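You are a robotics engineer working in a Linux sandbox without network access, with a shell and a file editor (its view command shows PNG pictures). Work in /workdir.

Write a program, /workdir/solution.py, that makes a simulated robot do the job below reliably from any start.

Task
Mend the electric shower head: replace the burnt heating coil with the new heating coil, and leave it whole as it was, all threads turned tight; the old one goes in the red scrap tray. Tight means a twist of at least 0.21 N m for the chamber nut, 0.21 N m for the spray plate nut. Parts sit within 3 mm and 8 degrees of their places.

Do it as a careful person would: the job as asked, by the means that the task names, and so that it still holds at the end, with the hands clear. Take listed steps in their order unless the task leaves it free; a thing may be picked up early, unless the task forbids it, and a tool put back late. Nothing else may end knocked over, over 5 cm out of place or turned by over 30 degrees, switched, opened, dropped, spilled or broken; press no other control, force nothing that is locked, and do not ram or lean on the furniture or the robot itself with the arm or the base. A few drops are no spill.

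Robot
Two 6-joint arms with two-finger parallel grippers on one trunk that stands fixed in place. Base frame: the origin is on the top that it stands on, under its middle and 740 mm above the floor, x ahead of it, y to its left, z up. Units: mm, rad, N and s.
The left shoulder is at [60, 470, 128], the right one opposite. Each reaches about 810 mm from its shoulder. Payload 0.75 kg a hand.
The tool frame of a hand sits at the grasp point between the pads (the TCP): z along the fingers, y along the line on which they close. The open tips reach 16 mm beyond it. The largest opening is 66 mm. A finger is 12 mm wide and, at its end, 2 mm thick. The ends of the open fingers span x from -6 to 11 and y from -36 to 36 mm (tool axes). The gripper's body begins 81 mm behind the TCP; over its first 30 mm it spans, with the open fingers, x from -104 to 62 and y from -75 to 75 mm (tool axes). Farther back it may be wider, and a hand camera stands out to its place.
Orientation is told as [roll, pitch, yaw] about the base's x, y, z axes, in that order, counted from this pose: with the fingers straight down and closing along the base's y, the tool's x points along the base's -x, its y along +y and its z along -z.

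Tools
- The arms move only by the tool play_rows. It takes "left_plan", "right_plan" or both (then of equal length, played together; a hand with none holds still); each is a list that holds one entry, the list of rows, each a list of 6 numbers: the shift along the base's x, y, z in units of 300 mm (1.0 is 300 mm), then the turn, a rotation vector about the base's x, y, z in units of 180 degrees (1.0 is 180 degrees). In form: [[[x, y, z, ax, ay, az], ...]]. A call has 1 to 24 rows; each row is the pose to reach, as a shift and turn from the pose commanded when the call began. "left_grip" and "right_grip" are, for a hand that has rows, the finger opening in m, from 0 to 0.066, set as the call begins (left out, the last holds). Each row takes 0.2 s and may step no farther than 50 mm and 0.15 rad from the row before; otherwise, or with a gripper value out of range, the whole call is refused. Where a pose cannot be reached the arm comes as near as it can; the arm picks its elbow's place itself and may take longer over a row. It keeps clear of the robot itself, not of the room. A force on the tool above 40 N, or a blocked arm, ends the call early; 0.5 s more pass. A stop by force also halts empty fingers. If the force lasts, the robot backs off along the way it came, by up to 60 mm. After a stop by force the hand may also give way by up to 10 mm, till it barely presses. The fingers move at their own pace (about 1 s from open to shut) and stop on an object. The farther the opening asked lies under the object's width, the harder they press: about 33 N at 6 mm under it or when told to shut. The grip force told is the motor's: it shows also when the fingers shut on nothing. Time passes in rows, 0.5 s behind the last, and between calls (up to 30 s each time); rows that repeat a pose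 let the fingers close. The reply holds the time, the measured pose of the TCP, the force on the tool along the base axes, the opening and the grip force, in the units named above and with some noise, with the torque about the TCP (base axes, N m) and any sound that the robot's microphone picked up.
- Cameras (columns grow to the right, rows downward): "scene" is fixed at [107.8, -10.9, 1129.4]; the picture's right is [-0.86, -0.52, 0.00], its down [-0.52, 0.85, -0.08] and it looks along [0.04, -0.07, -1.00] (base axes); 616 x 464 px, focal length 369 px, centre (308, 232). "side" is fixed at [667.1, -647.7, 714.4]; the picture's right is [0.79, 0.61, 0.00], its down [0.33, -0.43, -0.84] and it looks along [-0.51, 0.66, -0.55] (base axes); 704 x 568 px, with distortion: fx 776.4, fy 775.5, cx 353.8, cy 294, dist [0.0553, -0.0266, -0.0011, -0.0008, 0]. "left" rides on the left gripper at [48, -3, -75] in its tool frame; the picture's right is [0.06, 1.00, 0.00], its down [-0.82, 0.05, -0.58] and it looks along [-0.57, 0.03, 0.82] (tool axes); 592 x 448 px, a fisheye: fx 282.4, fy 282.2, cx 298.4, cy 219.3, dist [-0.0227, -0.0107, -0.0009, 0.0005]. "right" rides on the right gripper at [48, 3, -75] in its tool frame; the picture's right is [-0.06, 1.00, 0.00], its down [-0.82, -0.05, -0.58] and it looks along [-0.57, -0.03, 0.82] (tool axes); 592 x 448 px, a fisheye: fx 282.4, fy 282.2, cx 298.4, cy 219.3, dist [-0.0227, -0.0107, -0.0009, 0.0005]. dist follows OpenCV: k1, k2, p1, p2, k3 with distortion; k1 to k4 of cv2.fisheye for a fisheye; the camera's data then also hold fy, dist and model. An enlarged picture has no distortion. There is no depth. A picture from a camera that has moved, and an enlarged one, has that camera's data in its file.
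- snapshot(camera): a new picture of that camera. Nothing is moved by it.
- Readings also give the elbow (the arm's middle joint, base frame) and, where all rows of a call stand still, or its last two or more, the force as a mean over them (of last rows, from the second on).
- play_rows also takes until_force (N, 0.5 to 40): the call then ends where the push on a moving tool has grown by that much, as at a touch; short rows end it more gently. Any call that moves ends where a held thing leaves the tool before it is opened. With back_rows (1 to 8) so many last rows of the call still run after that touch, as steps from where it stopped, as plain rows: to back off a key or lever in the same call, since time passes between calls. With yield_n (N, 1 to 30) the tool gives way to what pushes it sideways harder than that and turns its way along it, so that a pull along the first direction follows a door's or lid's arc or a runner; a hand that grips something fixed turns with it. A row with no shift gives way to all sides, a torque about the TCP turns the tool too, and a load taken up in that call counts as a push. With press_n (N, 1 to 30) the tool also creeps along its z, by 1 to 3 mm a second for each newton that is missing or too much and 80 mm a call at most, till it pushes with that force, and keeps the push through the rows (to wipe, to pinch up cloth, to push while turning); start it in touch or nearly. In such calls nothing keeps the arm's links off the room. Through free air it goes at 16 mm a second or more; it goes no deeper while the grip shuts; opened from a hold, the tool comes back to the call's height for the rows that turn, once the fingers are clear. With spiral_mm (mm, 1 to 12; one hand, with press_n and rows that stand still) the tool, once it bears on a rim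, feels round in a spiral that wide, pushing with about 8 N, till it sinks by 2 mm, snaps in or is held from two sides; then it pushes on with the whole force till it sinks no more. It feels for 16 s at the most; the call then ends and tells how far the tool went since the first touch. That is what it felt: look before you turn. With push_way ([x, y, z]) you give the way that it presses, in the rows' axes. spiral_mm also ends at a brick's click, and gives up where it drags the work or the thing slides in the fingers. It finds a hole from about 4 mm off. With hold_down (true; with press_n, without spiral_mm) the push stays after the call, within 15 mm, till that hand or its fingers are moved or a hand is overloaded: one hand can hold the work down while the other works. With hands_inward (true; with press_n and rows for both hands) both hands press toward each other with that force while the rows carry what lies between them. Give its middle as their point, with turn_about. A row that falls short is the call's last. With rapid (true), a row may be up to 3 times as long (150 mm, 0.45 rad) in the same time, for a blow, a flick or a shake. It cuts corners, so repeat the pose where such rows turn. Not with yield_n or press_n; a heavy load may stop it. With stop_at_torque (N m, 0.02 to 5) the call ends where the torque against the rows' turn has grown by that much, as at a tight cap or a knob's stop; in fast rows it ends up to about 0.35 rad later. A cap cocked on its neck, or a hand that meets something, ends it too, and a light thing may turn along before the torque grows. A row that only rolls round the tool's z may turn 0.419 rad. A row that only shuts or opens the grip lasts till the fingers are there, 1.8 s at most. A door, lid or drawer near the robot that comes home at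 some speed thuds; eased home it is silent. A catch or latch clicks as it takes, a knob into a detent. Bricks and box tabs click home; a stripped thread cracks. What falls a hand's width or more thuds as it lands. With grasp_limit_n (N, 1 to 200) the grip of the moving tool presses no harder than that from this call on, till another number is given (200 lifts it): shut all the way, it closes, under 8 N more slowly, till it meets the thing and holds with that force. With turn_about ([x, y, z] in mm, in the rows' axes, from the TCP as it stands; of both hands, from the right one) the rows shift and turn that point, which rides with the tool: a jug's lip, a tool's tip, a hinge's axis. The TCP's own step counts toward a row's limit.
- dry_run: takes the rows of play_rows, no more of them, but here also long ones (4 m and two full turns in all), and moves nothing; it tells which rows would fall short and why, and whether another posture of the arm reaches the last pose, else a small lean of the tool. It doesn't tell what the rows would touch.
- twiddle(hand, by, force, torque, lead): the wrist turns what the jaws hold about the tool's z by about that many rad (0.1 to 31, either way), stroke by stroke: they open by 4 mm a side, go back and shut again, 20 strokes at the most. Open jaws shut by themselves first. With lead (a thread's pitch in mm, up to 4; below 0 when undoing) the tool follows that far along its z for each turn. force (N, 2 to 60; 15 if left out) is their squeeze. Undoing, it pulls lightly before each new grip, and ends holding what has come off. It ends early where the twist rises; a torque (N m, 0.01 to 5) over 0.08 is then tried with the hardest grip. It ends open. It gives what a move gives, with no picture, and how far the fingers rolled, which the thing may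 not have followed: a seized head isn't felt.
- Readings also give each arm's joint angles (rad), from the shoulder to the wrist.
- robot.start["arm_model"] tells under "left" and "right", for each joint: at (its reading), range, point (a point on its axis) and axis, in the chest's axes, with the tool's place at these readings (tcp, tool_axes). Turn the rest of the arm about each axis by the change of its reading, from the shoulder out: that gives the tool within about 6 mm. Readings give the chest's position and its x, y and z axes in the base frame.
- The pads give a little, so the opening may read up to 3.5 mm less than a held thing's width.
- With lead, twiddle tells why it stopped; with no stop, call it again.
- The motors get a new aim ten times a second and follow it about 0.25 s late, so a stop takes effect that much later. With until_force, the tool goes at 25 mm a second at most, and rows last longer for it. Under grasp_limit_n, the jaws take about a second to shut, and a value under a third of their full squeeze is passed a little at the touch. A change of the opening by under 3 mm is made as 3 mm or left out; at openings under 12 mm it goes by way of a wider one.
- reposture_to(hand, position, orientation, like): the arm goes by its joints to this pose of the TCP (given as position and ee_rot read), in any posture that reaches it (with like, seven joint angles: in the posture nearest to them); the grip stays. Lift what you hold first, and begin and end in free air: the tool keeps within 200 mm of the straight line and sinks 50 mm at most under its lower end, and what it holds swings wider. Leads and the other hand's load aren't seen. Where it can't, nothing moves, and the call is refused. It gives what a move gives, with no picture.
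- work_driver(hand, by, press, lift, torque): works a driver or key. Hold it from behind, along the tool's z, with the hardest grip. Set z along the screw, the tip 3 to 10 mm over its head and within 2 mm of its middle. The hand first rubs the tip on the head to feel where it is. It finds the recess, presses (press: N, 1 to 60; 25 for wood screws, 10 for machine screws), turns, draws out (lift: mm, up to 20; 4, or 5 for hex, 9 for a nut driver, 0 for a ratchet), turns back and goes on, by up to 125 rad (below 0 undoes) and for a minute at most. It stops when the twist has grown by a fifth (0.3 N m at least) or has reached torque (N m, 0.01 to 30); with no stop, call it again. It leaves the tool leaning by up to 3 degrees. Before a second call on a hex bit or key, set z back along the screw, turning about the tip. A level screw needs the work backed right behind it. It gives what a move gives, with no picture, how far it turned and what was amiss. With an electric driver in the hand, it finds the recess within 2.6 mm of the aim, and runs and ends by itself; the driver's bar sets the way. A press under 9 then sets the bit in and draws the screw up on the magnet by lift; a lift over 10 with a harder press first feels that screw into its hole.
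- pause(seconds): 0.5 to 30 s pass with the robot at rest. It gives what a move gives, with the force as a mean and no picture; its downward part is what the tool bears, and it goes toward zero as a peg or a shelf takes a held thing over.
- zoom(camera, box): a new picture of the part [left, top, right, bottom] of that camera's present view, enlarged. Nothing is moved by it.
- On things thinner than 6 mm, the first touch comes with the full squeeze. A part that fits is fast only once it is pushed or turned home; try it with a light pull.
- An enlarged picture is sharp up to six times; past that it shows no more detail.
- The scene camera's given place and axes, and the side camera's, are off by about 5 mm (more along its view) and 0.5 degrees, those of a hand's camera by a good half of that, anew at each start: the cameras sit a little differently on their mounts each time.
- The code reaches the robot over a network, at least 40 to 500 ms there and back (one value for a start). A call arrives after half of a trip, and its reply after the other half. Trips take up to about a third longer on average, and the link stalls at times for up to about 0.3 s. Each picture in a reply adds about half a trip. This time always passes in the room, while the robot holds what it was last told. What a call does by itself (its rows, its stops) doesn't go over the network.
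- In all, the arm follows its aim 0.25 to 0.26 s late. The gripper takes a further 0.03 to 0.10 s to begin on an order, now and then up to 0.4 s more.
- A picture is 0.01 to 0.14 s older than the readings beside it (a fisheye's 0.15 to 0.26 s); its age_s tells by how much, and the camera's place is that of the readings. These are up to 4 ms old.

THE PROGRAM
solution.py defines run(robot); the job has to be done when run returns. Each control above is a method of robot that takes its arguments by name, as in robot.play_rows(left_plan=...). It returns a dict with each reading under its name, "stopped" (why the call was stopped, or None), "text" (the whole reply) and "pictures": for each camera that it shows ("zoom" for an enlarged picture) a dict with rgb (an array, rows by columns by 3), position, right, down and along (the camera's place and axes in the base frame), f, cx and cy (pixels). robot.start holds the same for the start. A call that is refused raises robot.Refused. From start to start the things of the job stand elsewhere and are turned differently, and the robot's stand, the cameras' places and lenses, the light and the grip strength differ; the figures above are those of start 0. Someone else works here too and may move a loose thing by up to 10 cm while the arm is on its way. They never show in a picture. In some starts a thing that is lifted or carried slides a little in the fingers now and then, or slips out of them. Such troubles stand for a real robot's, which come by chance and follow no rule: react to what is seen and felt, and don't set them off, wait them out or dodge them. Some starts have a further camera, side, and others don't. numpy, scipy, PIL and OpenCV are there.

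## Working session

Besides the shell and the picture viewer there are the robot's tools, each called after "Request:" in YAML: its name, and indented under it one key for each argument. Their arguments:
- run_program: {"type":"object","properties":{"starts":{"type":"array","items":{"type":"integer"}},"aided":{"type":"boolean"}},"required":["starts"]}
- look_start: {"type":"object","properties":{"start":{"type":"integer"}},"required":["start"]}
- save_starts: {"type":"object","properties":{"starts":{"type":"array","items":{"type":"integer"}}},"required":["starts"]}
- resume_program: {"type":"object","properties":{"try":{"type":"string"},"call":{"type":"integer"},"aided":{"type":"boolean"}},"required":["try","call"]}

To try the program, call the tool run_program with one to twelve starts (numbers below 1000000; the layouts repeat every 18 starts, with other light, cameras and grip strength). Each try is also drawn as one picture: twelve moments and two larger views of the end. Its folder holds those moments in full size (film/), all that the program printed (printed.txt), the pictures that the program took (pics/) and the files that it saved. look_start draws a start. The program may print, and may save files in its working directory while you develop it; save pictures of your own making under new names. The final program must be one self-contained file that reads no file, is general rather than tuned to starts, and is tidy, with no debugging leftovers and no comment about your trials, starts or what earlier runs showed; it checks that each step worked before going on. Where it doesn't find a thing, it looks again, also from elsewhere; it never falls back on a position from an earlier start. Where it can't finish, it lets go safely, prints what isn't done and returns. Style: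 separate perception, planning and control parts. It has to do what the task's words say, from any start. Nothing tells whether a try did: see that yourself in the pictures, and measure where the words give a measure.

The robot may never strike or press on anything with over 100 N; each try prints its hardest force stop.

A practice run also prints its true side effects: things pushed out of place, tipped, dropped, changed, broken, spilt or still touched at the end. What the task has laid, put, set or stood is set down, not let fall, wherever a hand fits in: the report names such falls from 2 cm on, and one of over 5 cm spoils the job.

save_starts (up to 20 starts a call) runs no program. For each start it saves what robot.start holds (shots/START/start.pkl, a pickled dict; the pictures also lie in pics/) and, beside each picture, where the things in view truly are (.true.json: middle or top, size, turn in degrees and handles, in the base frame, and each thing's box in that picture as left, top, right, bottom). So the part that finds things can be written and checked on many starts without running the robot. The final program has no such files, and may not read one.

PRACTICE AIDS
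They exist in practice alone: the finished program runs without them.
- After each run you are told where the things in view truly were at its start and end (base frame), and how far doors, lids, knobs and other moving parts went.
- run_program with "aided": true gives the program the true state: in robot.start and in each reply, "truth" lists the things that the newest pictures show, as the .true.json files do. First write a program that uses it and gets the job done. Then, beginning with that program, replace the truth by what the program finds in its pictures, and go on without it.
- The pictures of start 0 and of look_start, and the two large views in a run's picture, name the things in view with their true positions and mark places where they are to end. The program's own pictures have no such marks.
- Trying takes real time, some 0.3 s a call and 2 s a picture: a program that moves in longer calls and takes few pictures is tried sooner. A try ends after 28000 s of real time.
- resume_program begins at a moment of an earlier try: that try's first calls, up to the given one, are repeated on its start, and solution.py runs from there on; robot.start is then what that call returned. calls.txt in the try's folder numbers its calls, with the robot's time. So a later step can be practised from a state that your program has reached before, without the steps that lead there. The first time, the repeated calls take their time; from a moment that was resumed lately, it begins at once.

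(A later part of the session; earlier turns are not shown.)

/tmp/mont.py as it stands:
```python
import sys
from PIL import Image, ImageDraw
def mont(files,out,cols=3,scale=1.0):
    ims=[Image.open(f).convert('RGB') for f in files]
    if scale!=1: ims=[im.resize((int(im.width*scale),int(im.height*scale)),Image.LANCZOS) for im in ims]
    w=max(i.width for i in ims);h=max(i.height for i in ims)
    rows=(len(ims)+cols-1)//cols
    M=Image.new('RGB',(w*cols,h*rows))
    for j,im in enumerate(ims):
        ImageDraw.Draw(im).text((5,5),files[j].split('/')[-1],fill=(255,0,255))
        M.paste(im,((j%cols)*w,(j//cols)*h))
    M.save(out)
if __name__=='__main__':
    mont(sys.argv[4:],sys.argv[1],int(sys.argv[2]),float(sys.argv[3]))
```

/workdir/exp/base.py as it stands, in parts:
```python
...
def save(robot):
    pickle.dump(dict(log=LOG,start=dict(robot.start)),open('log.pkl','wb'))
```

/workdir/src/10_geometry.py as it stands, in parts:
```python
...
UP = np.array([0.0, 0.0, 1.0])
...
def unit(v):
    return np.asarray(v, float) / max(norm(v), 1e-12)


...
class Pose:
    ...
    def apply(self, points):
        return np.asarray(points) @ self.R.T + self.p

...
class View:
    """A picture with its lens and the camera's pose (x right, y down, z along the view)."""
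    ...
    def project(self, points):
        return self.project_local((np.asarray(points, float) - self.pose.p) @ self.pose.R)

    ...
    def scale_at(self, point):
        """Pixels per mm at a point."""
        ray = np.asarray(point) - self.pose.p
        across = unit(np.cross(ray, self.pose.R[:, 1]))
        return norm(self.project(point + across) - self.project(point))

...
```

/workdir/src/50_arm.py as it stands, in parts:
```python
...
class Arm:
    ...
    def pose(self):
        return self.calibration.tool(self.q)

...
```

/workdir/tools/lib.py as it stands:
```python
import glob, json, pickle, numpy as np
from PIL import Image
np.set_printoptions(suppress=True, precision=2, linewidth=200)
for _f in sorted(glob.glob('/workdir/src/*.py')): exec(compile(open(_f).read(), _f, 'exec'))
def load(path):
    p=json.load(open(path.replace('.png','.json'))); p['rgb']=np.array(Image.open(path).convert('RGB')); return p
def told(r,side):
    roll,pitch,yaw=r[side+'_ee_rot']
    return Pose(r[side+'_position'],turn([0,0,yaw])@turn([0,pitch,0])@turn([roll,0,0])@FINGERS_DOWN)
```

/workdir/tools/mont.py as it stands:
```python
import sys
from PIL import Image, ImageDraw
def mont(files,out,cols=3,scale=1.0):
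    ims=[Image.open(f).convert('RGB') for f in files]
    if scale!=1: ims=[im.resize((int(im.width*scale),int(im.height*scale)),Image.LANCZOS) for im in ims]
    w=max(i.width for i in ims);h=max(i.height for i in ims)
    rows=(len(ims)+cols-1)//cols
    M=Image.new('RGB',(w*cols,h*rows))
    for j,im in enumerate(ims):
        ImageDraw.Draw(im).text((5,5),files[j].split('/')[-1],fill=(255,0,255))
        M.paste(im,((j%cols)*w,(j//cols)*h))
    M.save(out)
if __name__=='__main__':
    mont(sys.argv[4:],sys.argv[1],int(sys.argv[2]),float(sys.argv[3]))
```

View /workdir/v/m.png

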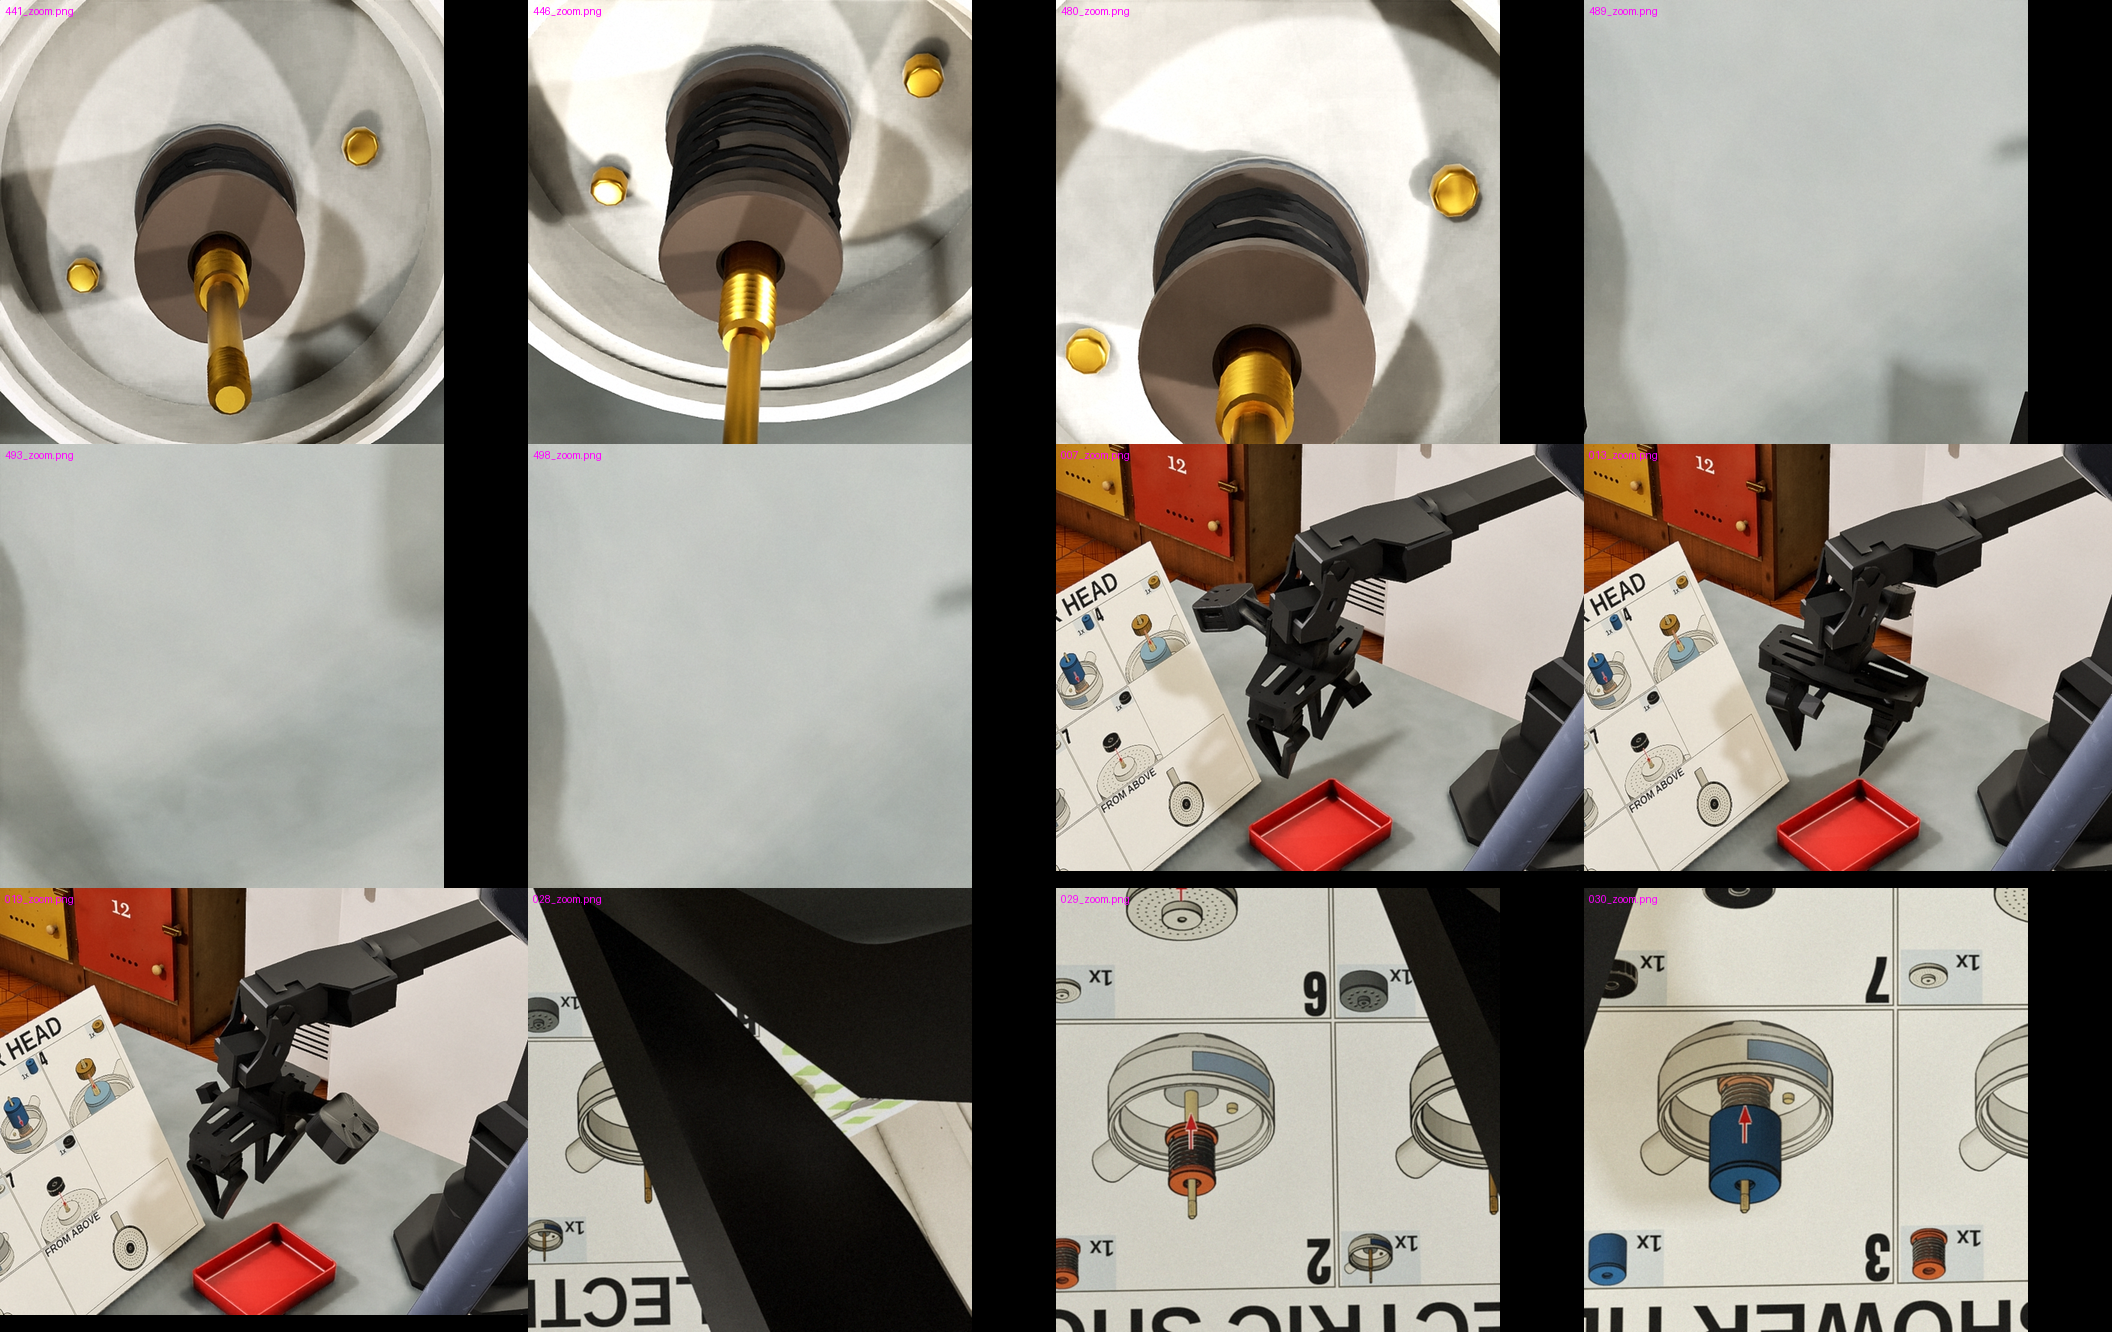

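```bash
cd /workdir && python3 tools/mont.py v/m.png 5 0.65 runs/018_start0/pics/{167,179,198,210,228,239,324,336,352}_zoom.png runs/018_start2/pics/*_zoom.png | head; ls runs/018_start2/pics/*zoom.png | wc -l
```

```text
10
```

View /workdir/v/m.png

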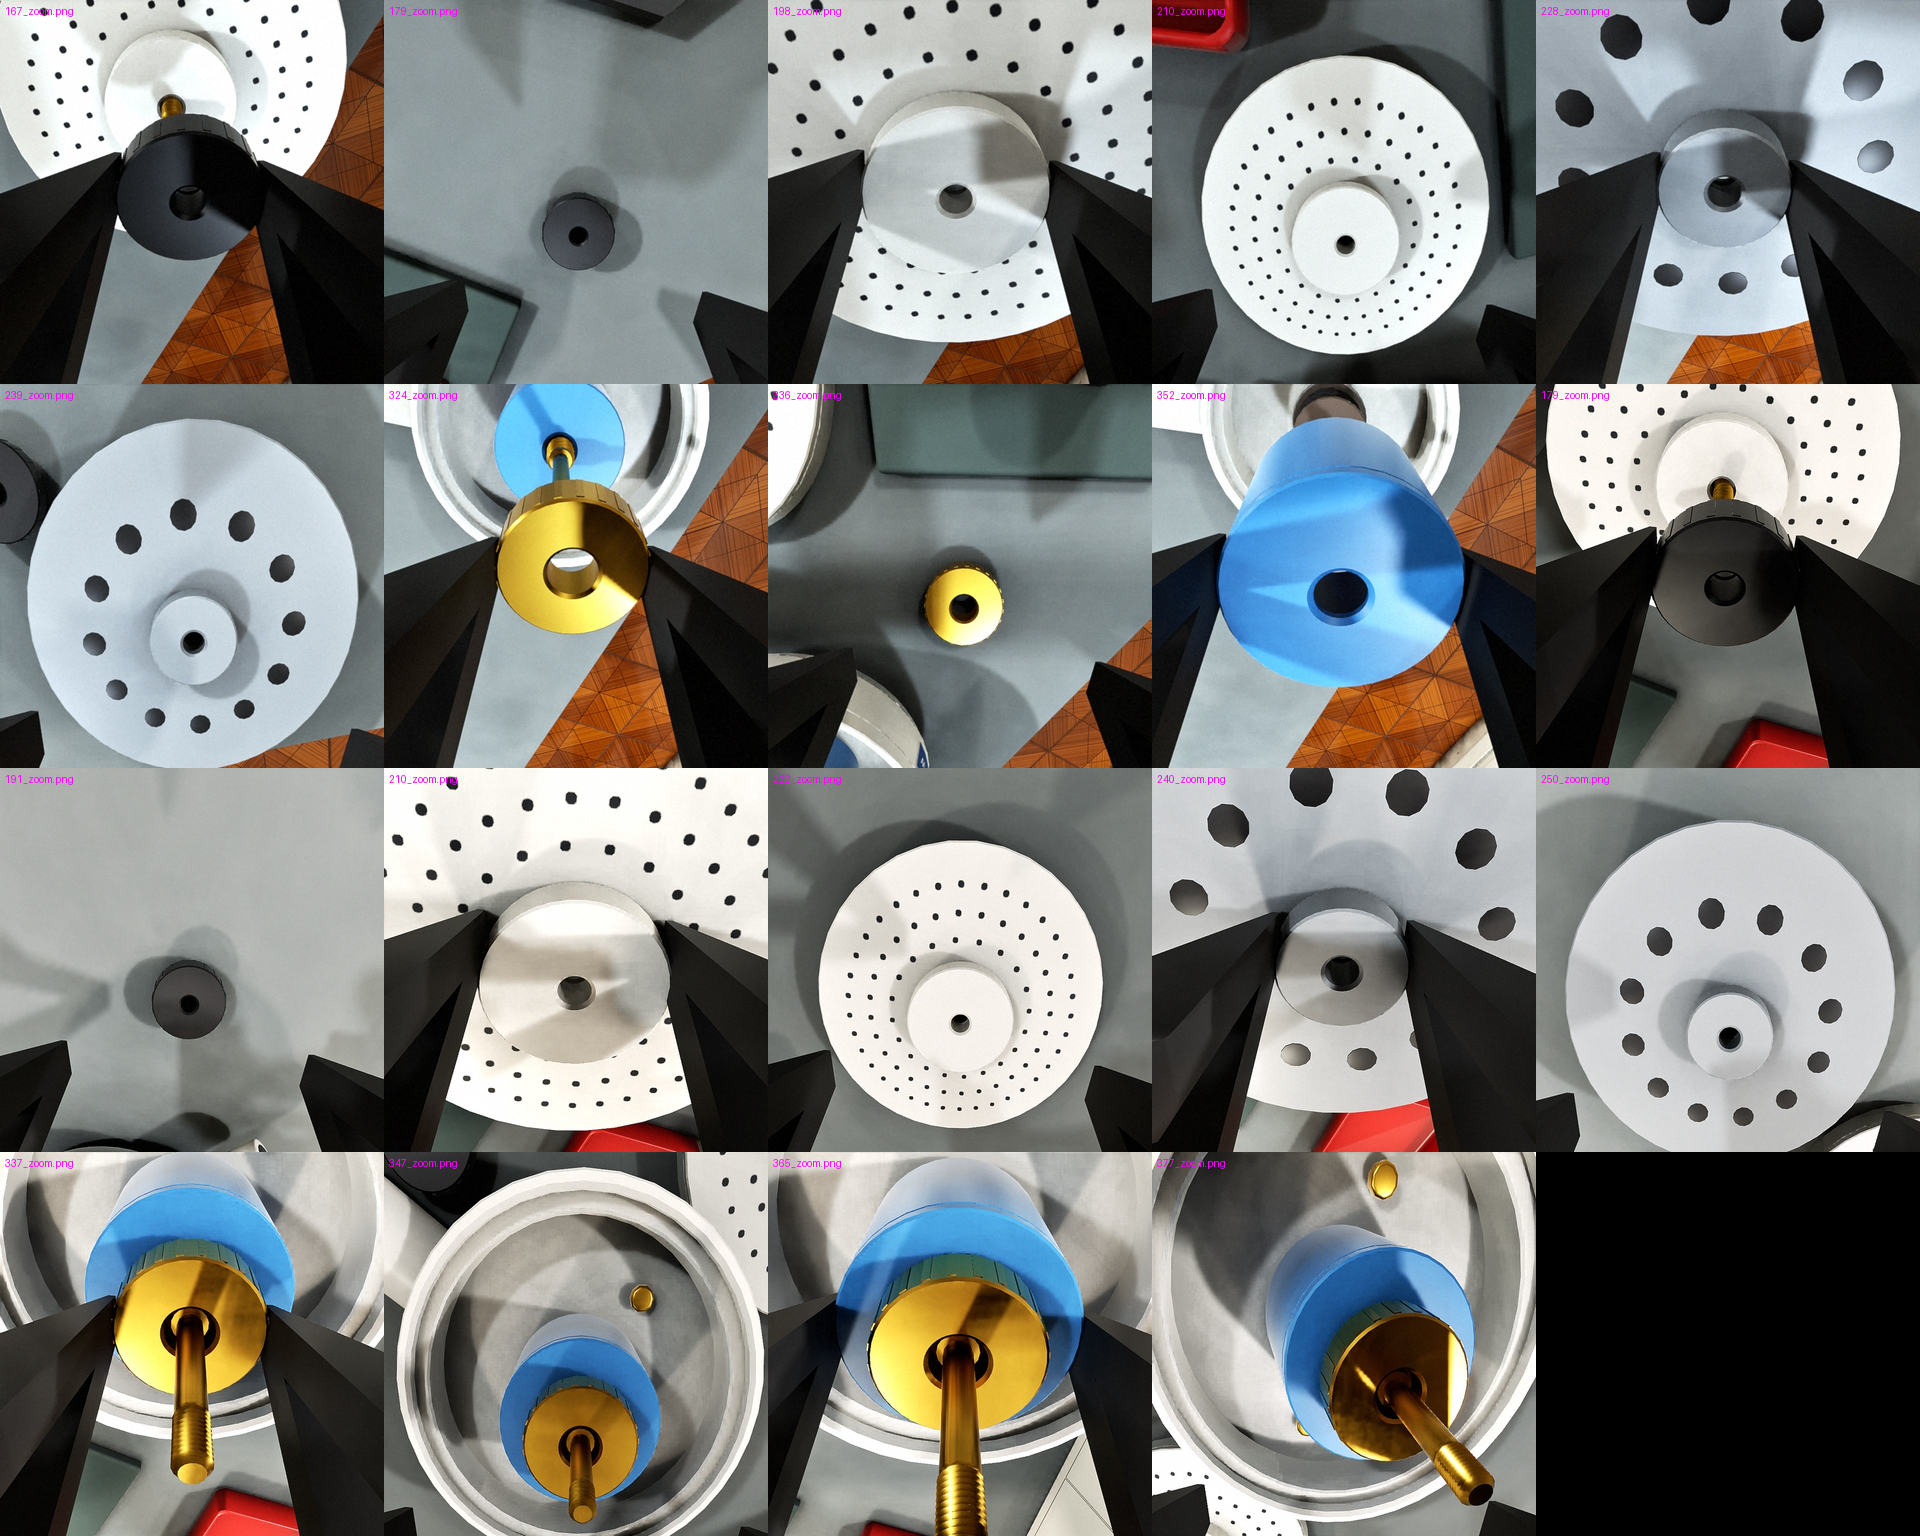

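```bash
cd /workdir && python3 -c "
import pickle,numpy as np
np.set_printoptions(suppress=True,precision=1,linewidth=200)
L=pickle.load(open('runs/019_start3/id.pkl','rb'))
a0,q0=L[0][1],L[0][2]
for t,a,q in L: print('%.1f'%t,((a-a0)*1000)[:5],((q-q0)*1000)[:5],((q-a)*1000)[:5])
"; cut -c1-200 runs/021_start2/trace.txt
```

```text
347.9 [0. 0. 0. 0. 0.] [0. 0. 0. 0. 0.] [-8.6  5.1 22.1 -2.6 -7.9]
348.8 [  3.6  12.  -12.    3.6   6. ] [  2.2   5.1 -13.    3.5   7.1] [-10.   -1.9  21.2  -2.7  -6.8]
349.7 [  7.2  24.  -24.    7.2  12. ] [  6.3  16.4 -24.8   3.   13. ] [-9.5 -2.5 21.3 -6.8 -6.9]
350.5 [ 10.8  36.  -36.   10.8  18. ] [ 10.2  32.6 -42.2  10.9  22.4] [-9.2  1.6 16.  -2.5 -3.6]
351.4 [ 11.4  38.  -38.   11.4  19. ] [ 11.6  33.  -43.4  10.9  23.2] [-8.4  0.1 16.8 -3.1 -3.8]
352.3 [ 12.  40. -40.  12.  20.] [ 12.6  33.  -44.6  10.9  24.5] [-8.1 -2.  17.5 -3.7 -3.4]
353.1 [ 12.6  42.  -42.   12.6  21. ] [ 14.7  33.7 -43.4  10.8  22.6] [-6.5 -3.3 20.7 -4.4 -6.3]
354.0 [ 13.2  44.  -44.   13.2  22. ] [ 13.2  41.5 -50.9  11.8  28.2] [-8.6  2.6 15.2 -4.  -1.7]
354.9 [ 13.8  46.  -46.   13.8  23. ] [ 13.1  43.  -53.2  12.4  31. ] [-9.3  2.  14.9 -4.   0.1]
355.7 [ 14.4  48.  -48.   14.4  24. ] [ 13.8  44.8 -54.6  12.4  30.6] [-9.3  1.9 15.5 -4.6 -1.3]
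356.6 [ 15.  50. -50.  15.  25.] [ 15.9  50.  -59.1  12.7  30.8] [-7.7  5.  13.  -4.9 -2.1]
357.5 [ 15.6  52.  -52.   15.6  26. ] [ 16.2  49.4 -58.7  12.1  29.2] [-8.   2.4 15.4 -6.1 -4.8]
358.3 [ 15.6  52.  -52.   15.6  26. ] [ 16.5  49.7 -59.4  12.1  29.6] [-7.8  2.7 14.7 -6.1 -4.4]
359.2 [ 15.6  52.  -52.   15.6  26. ] [ 16.4  49.9 -60.   12.1  29.9] [-7.8  3.  14.1 -6.1 -4. ]
360.1 [ 15.6  52.  -52.   15.6  26. ] [ 16.7  50.2 -60.7  12.1  30.3] [-7.6  3.3 13.4 -6.1 -3.6]
360.9 [ 12.6  42.  -42.   12.6  21. ] [ 15.2  49.7 -60.1  12.1  30.2] [-6.  12.7  4.1 -3.1  1.3]
361.9 [  9.6  32.  -32.    9.6  16. ] [ 14.2  45.9 -50.3   8.9  27.4] [-4.  18.9  3.8 -3.3  3.5]
362.8 [  6.6  22.  -22.    6.6  11. ] [ 12.3  39.  -43.9   9.3  22.5] [-2.9 22.   0.2  0.   3.5]
363.6 [  6.  20. -20.   6.  10.] [ 11.6  37.8 -41.2   9.2  21. ] [-3.  22.8  0.9  0.6  3. ]
364.5 [  5.4  18.  -18.    5.4   9. ] [ 11.4  37.5 -40.5   9.2  20.6] [-2.6 24.5 -0.4  1.2  3.7]
365.3 [  4.8  16.  -16.    4.8   8. ] [  9.5  36.  -37.9   9.3  19.4] [-3.9 25.1  0.2  1.9  3.4]
366.2 [  4.2  14.  -14.    4.2   7. ] [  7.9  33.3 -36.6  10.6  18.2] [-4.9 24.4 -0.5  3.8  3.3]
367.1 [  3.6  12.  -12.    3.6   6. ] [  8.5  32.  -33.4   9.3  18.9] [-3.7 25.   0.7  3.1  5. ]
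367.9 [  3.  10. -10.   3.   5.] [  8.3  25.4 -27.6   1.9  13.6] [-3.3 20.4  4.5 -3.7  0.7]
368.8 [ 2.4  8.  -8.   2.4  4. ] [  8.4  25.2 -26.4   1.9  12.6] [-2.6 22.3  3.7 -3.1  0.6]
369.7 [ 1.8  6.  -6.   1.8  3. ] [  8.6  23.8 -23.8   1.9  11.4] [-1.8 22.9  4.3 -2.5  0.5]
370.5 [ 1.2  4.  -4.   1.2  2. ] [  8.   22.  -24.2   1.6  12.6] [-1.8 23.1  1.9 -2.2  2.7]
371.4 [ 0.6  2.  -2.   0.6  1. ] [  7.7  21.5 -24.6   1.6  13.6] [-1.5 24.5 -0.5 -1.6  4.6]
372.3 [ 0.6  2.  -2.   0.6  1. ] [  7.5  21.1 -24.2   1.6  13.5] [-1.7 24.2 -0.1 -1.6  4.6]
373.1 [ 0.6  2.  -2.   0.6  1. ] [  7.5  20.8 -23.9   1.6  13.5] [-1.7 23.8  0.3 -1.6  4.6]
374.0 [ 0.6  2.  -2.   0.6  1. ] [  7.3  20.4 -23.5   1.6  13.5] [-1.9 23.5  0.7 -1.6  4.5]
374.9 [ 12.6  42.  -42.   12.6  21. ] [ 13.4  35.5 -42.4   9.2  24.5] [-7.8 -1.4 21.7 -6.  -4.4]
375.8 [ 12.6  42.  -42.   12.6  21. ] [ 13.6  36.4 -44.1   9.2  25.3] [-7.6 -0.6 20.  -6.  -3.7]
376.7 [ 12.6  42.  -42.   12.6  21. ] [ 13.5  36.7 -44.7   9.2  25.7] [-7.7 -0.3 19.4 -6.  -3.3]
377.6 [ 12.6  42.  -42.   12.6  21. ] [ 12.6  36.6 -45.   11.2  25.4] [-8.6 -0.4 19.1 -4.  -3.6]
378.4 [ 0.6  2.  -2.   0.6  1. ] [  3.8  19.7 -23.    3.3  15.3] [-5.4 22.7  1.1  0.1  6.3]
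379.3 [ 0.6  2.  -2.   0.6  1. ] [  3.5  19.  -22.    3.3  14.9] [-5.7 22.1  2.1  0.1  5.9]
380.1 [ 0.6  2.  -2.   0.6  1. ] [  4.2  18.9 -21.8   2.3  15.2] [-5.  22.   2.3 -0.9  6.2]
381.0 [ 0.6  2.  -2.   0.6  1. ] [  3.9  18.9 -21.5   2.3  14.8] [-5.3 22.   2.6 -0.9  5.9]
381.9 [ 10.5  35.  -35.   10.5  17.5] [ 13.7  23.2 -28.2   4.4  14.7] [ -5.4  -6.8  28.9  -8.7 -10.7]
382.7 [ 10.5  35.  -35.   10.5  17.5] [ 13.8  27.5 -33.1   5.   20.4] [-5.3 -2.5 24.  -8.1 -5.1]
383.6 [ 10.5  35.  -35.   10.5  17.5] [ 13.4  29.5 -36.6   5.   21.9] [-5.7 -0.5 20.5 -8.1 -3.5]
384.5 [ 10.8  36.  -36.   10.8  18. ] [ 13.4  29.7 -37.6   5.   22.6] [-6.  -1.2 20.6 -8.4 -3.3]
385.3 [ 11.1  37.  -37.   11.1  18.5] [ 15.9  32.3 -39.4   4.7  24.1] [-3.8  0.4 19.7 -9.  -2.3]
386.2 [ 11.4  38.  -38.   11.4  19. ] [ 15.6  31.6 -40.4   7.9  22.7] [-4.4 -1.3 19.7 -6.1 -4.3]
387.1 [ 0.6  2.  -2.   0.6  1. ] [  7.8  17.7 -21.8   1.   12.6] [-1.4 20.7  2.4 -2.2  3.7]
387.9 [ 0.6  2.  -2.   0.6  1. ] [  7.3  17.3 -21.3   1.   12.6] [-1.9 20.3  2.8 -2.2  3.6]
388.8 [ 0.6  2.  -2.   0.6  1. ] [  7.3  17.  -20.7   1.   12.2] [-1.9 20.1  3.4 -2.2  3.3]
[8 11s] 0.9/-2.5 1.6/2.5 1.0/-0.2 0.1/-0.3 | 0.7/1.9 0.3/-0.3 lean 6 [-13. -10.   4.  -6. -10. -14. -10.   7.  24.   2.   0. -11.]
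[15 20s] 1.6/-1.9 0.9/-2.0 2.4/4.1 1.0/-2.5 | 0.8/0.7 0.8/-0.7 lean 19 [-2.  5.  2. -6. -8. -0.  1. 21. 23.  2.  2.  3.]
[22 28s] 1.9/0.4 0.6/-0.2 0.4/0.0 0.4/-0.1 | 0.9/-1.7 0.8/1.1 lean 3 [ -7.   0.   3.  -6. -12. -11.  -4.  13.  24.   2.  -3.  -8.]
[29 37s] 0.6/-5.0 1.0/-2.9 2.0/-1.3 0.2/2.2 | 1.8/-2.4 0.1/-0.4 lean 7 [-3. 15.  8. -6. -8. -5.  0. 33. 26.  2. -1. -2.]
[37 51s] 0.7/-0.5 1.4/0.5 0.7/0.3 0.6/0.5 | 0.8/-0.1 1.3/-0.4 lean 3 [-11.   1.   9.   1. -11.  -7.  -8.  21.  26.   5.  -4.  -4.]
[45 64s] 1.7/0.4 0.9/-0.3 0.2/-1.1 1.6/0.2 | 0.6/0.2 0.3/0.4 lean 11 [-5.  4.  4. -3. -3. -6. -1. 24. 20.  1.  4. -2.]
[52 72s] 0.9/-1.5 0.2/-0.7 0.8/-0.2 0.8/-0.1 | 0.6/1.2 0.4/-1.5 lean 5 [ -9.   3.  11.   1. -13. -13.  -5.  23.  27.   5.  -7. -10.]
[59 80s] 2.4/0.3 1.0/3.2 0.7/1.0 0.4/-1.3 | 0.3/0.7 0.8/0.9 lean 9 [-12.   1.   6.   3.  -9.  -9.  -8.  28.  23.   7.  -2.  -6.]
[66 88s] 1.1/0.9 0.7/-0.2 0.6/-1.1 0.3/0.6 | 0.5/0.1 0.5/0.1 lean 5 [-4.  3.  4. -1. -7. -2.  4. 30. 20.  3.  1.  1.]
[73 97s] 1.3/-3.5 0.7/0.0 0.2/0.8 0.9/-0.1 | 0.3/0.2 0.5/-0.6 lean 5 [-11.  -1.   6.  -3. -10.  -8.  -4.  22.  22.   1.  -4.  -4.]
[80 107s] 1.9/-0.0 0.7/-1.5 0.9/-2.7 0.1/-0.6 | 0.7/0.3 0.4/-0.1 lean 9 [-15.  -1.   5.  30.  -4. -46.  -7.  22.  23.  39.   4. -38.]
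[87 115s] 5.3/0.9 4.1/-0.1 3.4/-0.7 3.2/0.9 | 2.3/0.3 0.8/0.3 lean 12 [ -70.  -21.    8.   81.   -8. -101.  -62.   -8.   24.   90.   -1.  -93.]
```

```bash
cd /workdir && cat > v/fg.py <<'E'
exec(open('/workdir/tools/lib.py').read())
D=pickle.load(open('runs/017_start2/log.pkl','rb'))
ims=[]
for n in (7,13,19):
    r=[x for x in D['log'] if x[0]<n and 'right_position' in x[3]][-1][3]
    T=told(r,'right'); v=View(load(f'runs/017_start2/pics/{n:03d}_zoom.png'))
    px=v.project(T.p+UP*30); s=v.scale_at(T.p); h=int(95*s)
    im=cv2.LUT(v.rgb,(255*(np.arange(256)/255)**0.5).astype(np.uint8))
    x,y=px.astype(int); im=im[max(0,y-h):y+h,max(0,x-h):x+h]; k=640/im.shape[1]
    im=cv2.resize(im,(640,640),interpolation=cv2.INTER_CUBIC)
    for a,c in zip(np.eye(3),[(255,0,0),(0,255,0),(0,0,255)]):
        p=(v.project(T.apply(np.array([[0,0,0],a*20])))-[max(0,x-h),max(0,y-h)])*k
        cv2.line(im,tuple(p[0].astype(int)),tuple(p[1].astype(int)),c,1)
    ims.append(im); print(r['right_width'],s*k, T.R.T@unit(T.p-v.pose.p))
Image.fromarray(np.hstack(ims)).save('v/m.png')
E
python3 v/fg.py
```

```text
65.9 3.3804296453431837 [-0.42 -0.67  0.61]
65.9 3.372464019841261 [ 0.36 -0.69  0.63]
65.9 3.3787649565259525 [-0.07 -0.75  0.66]
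```

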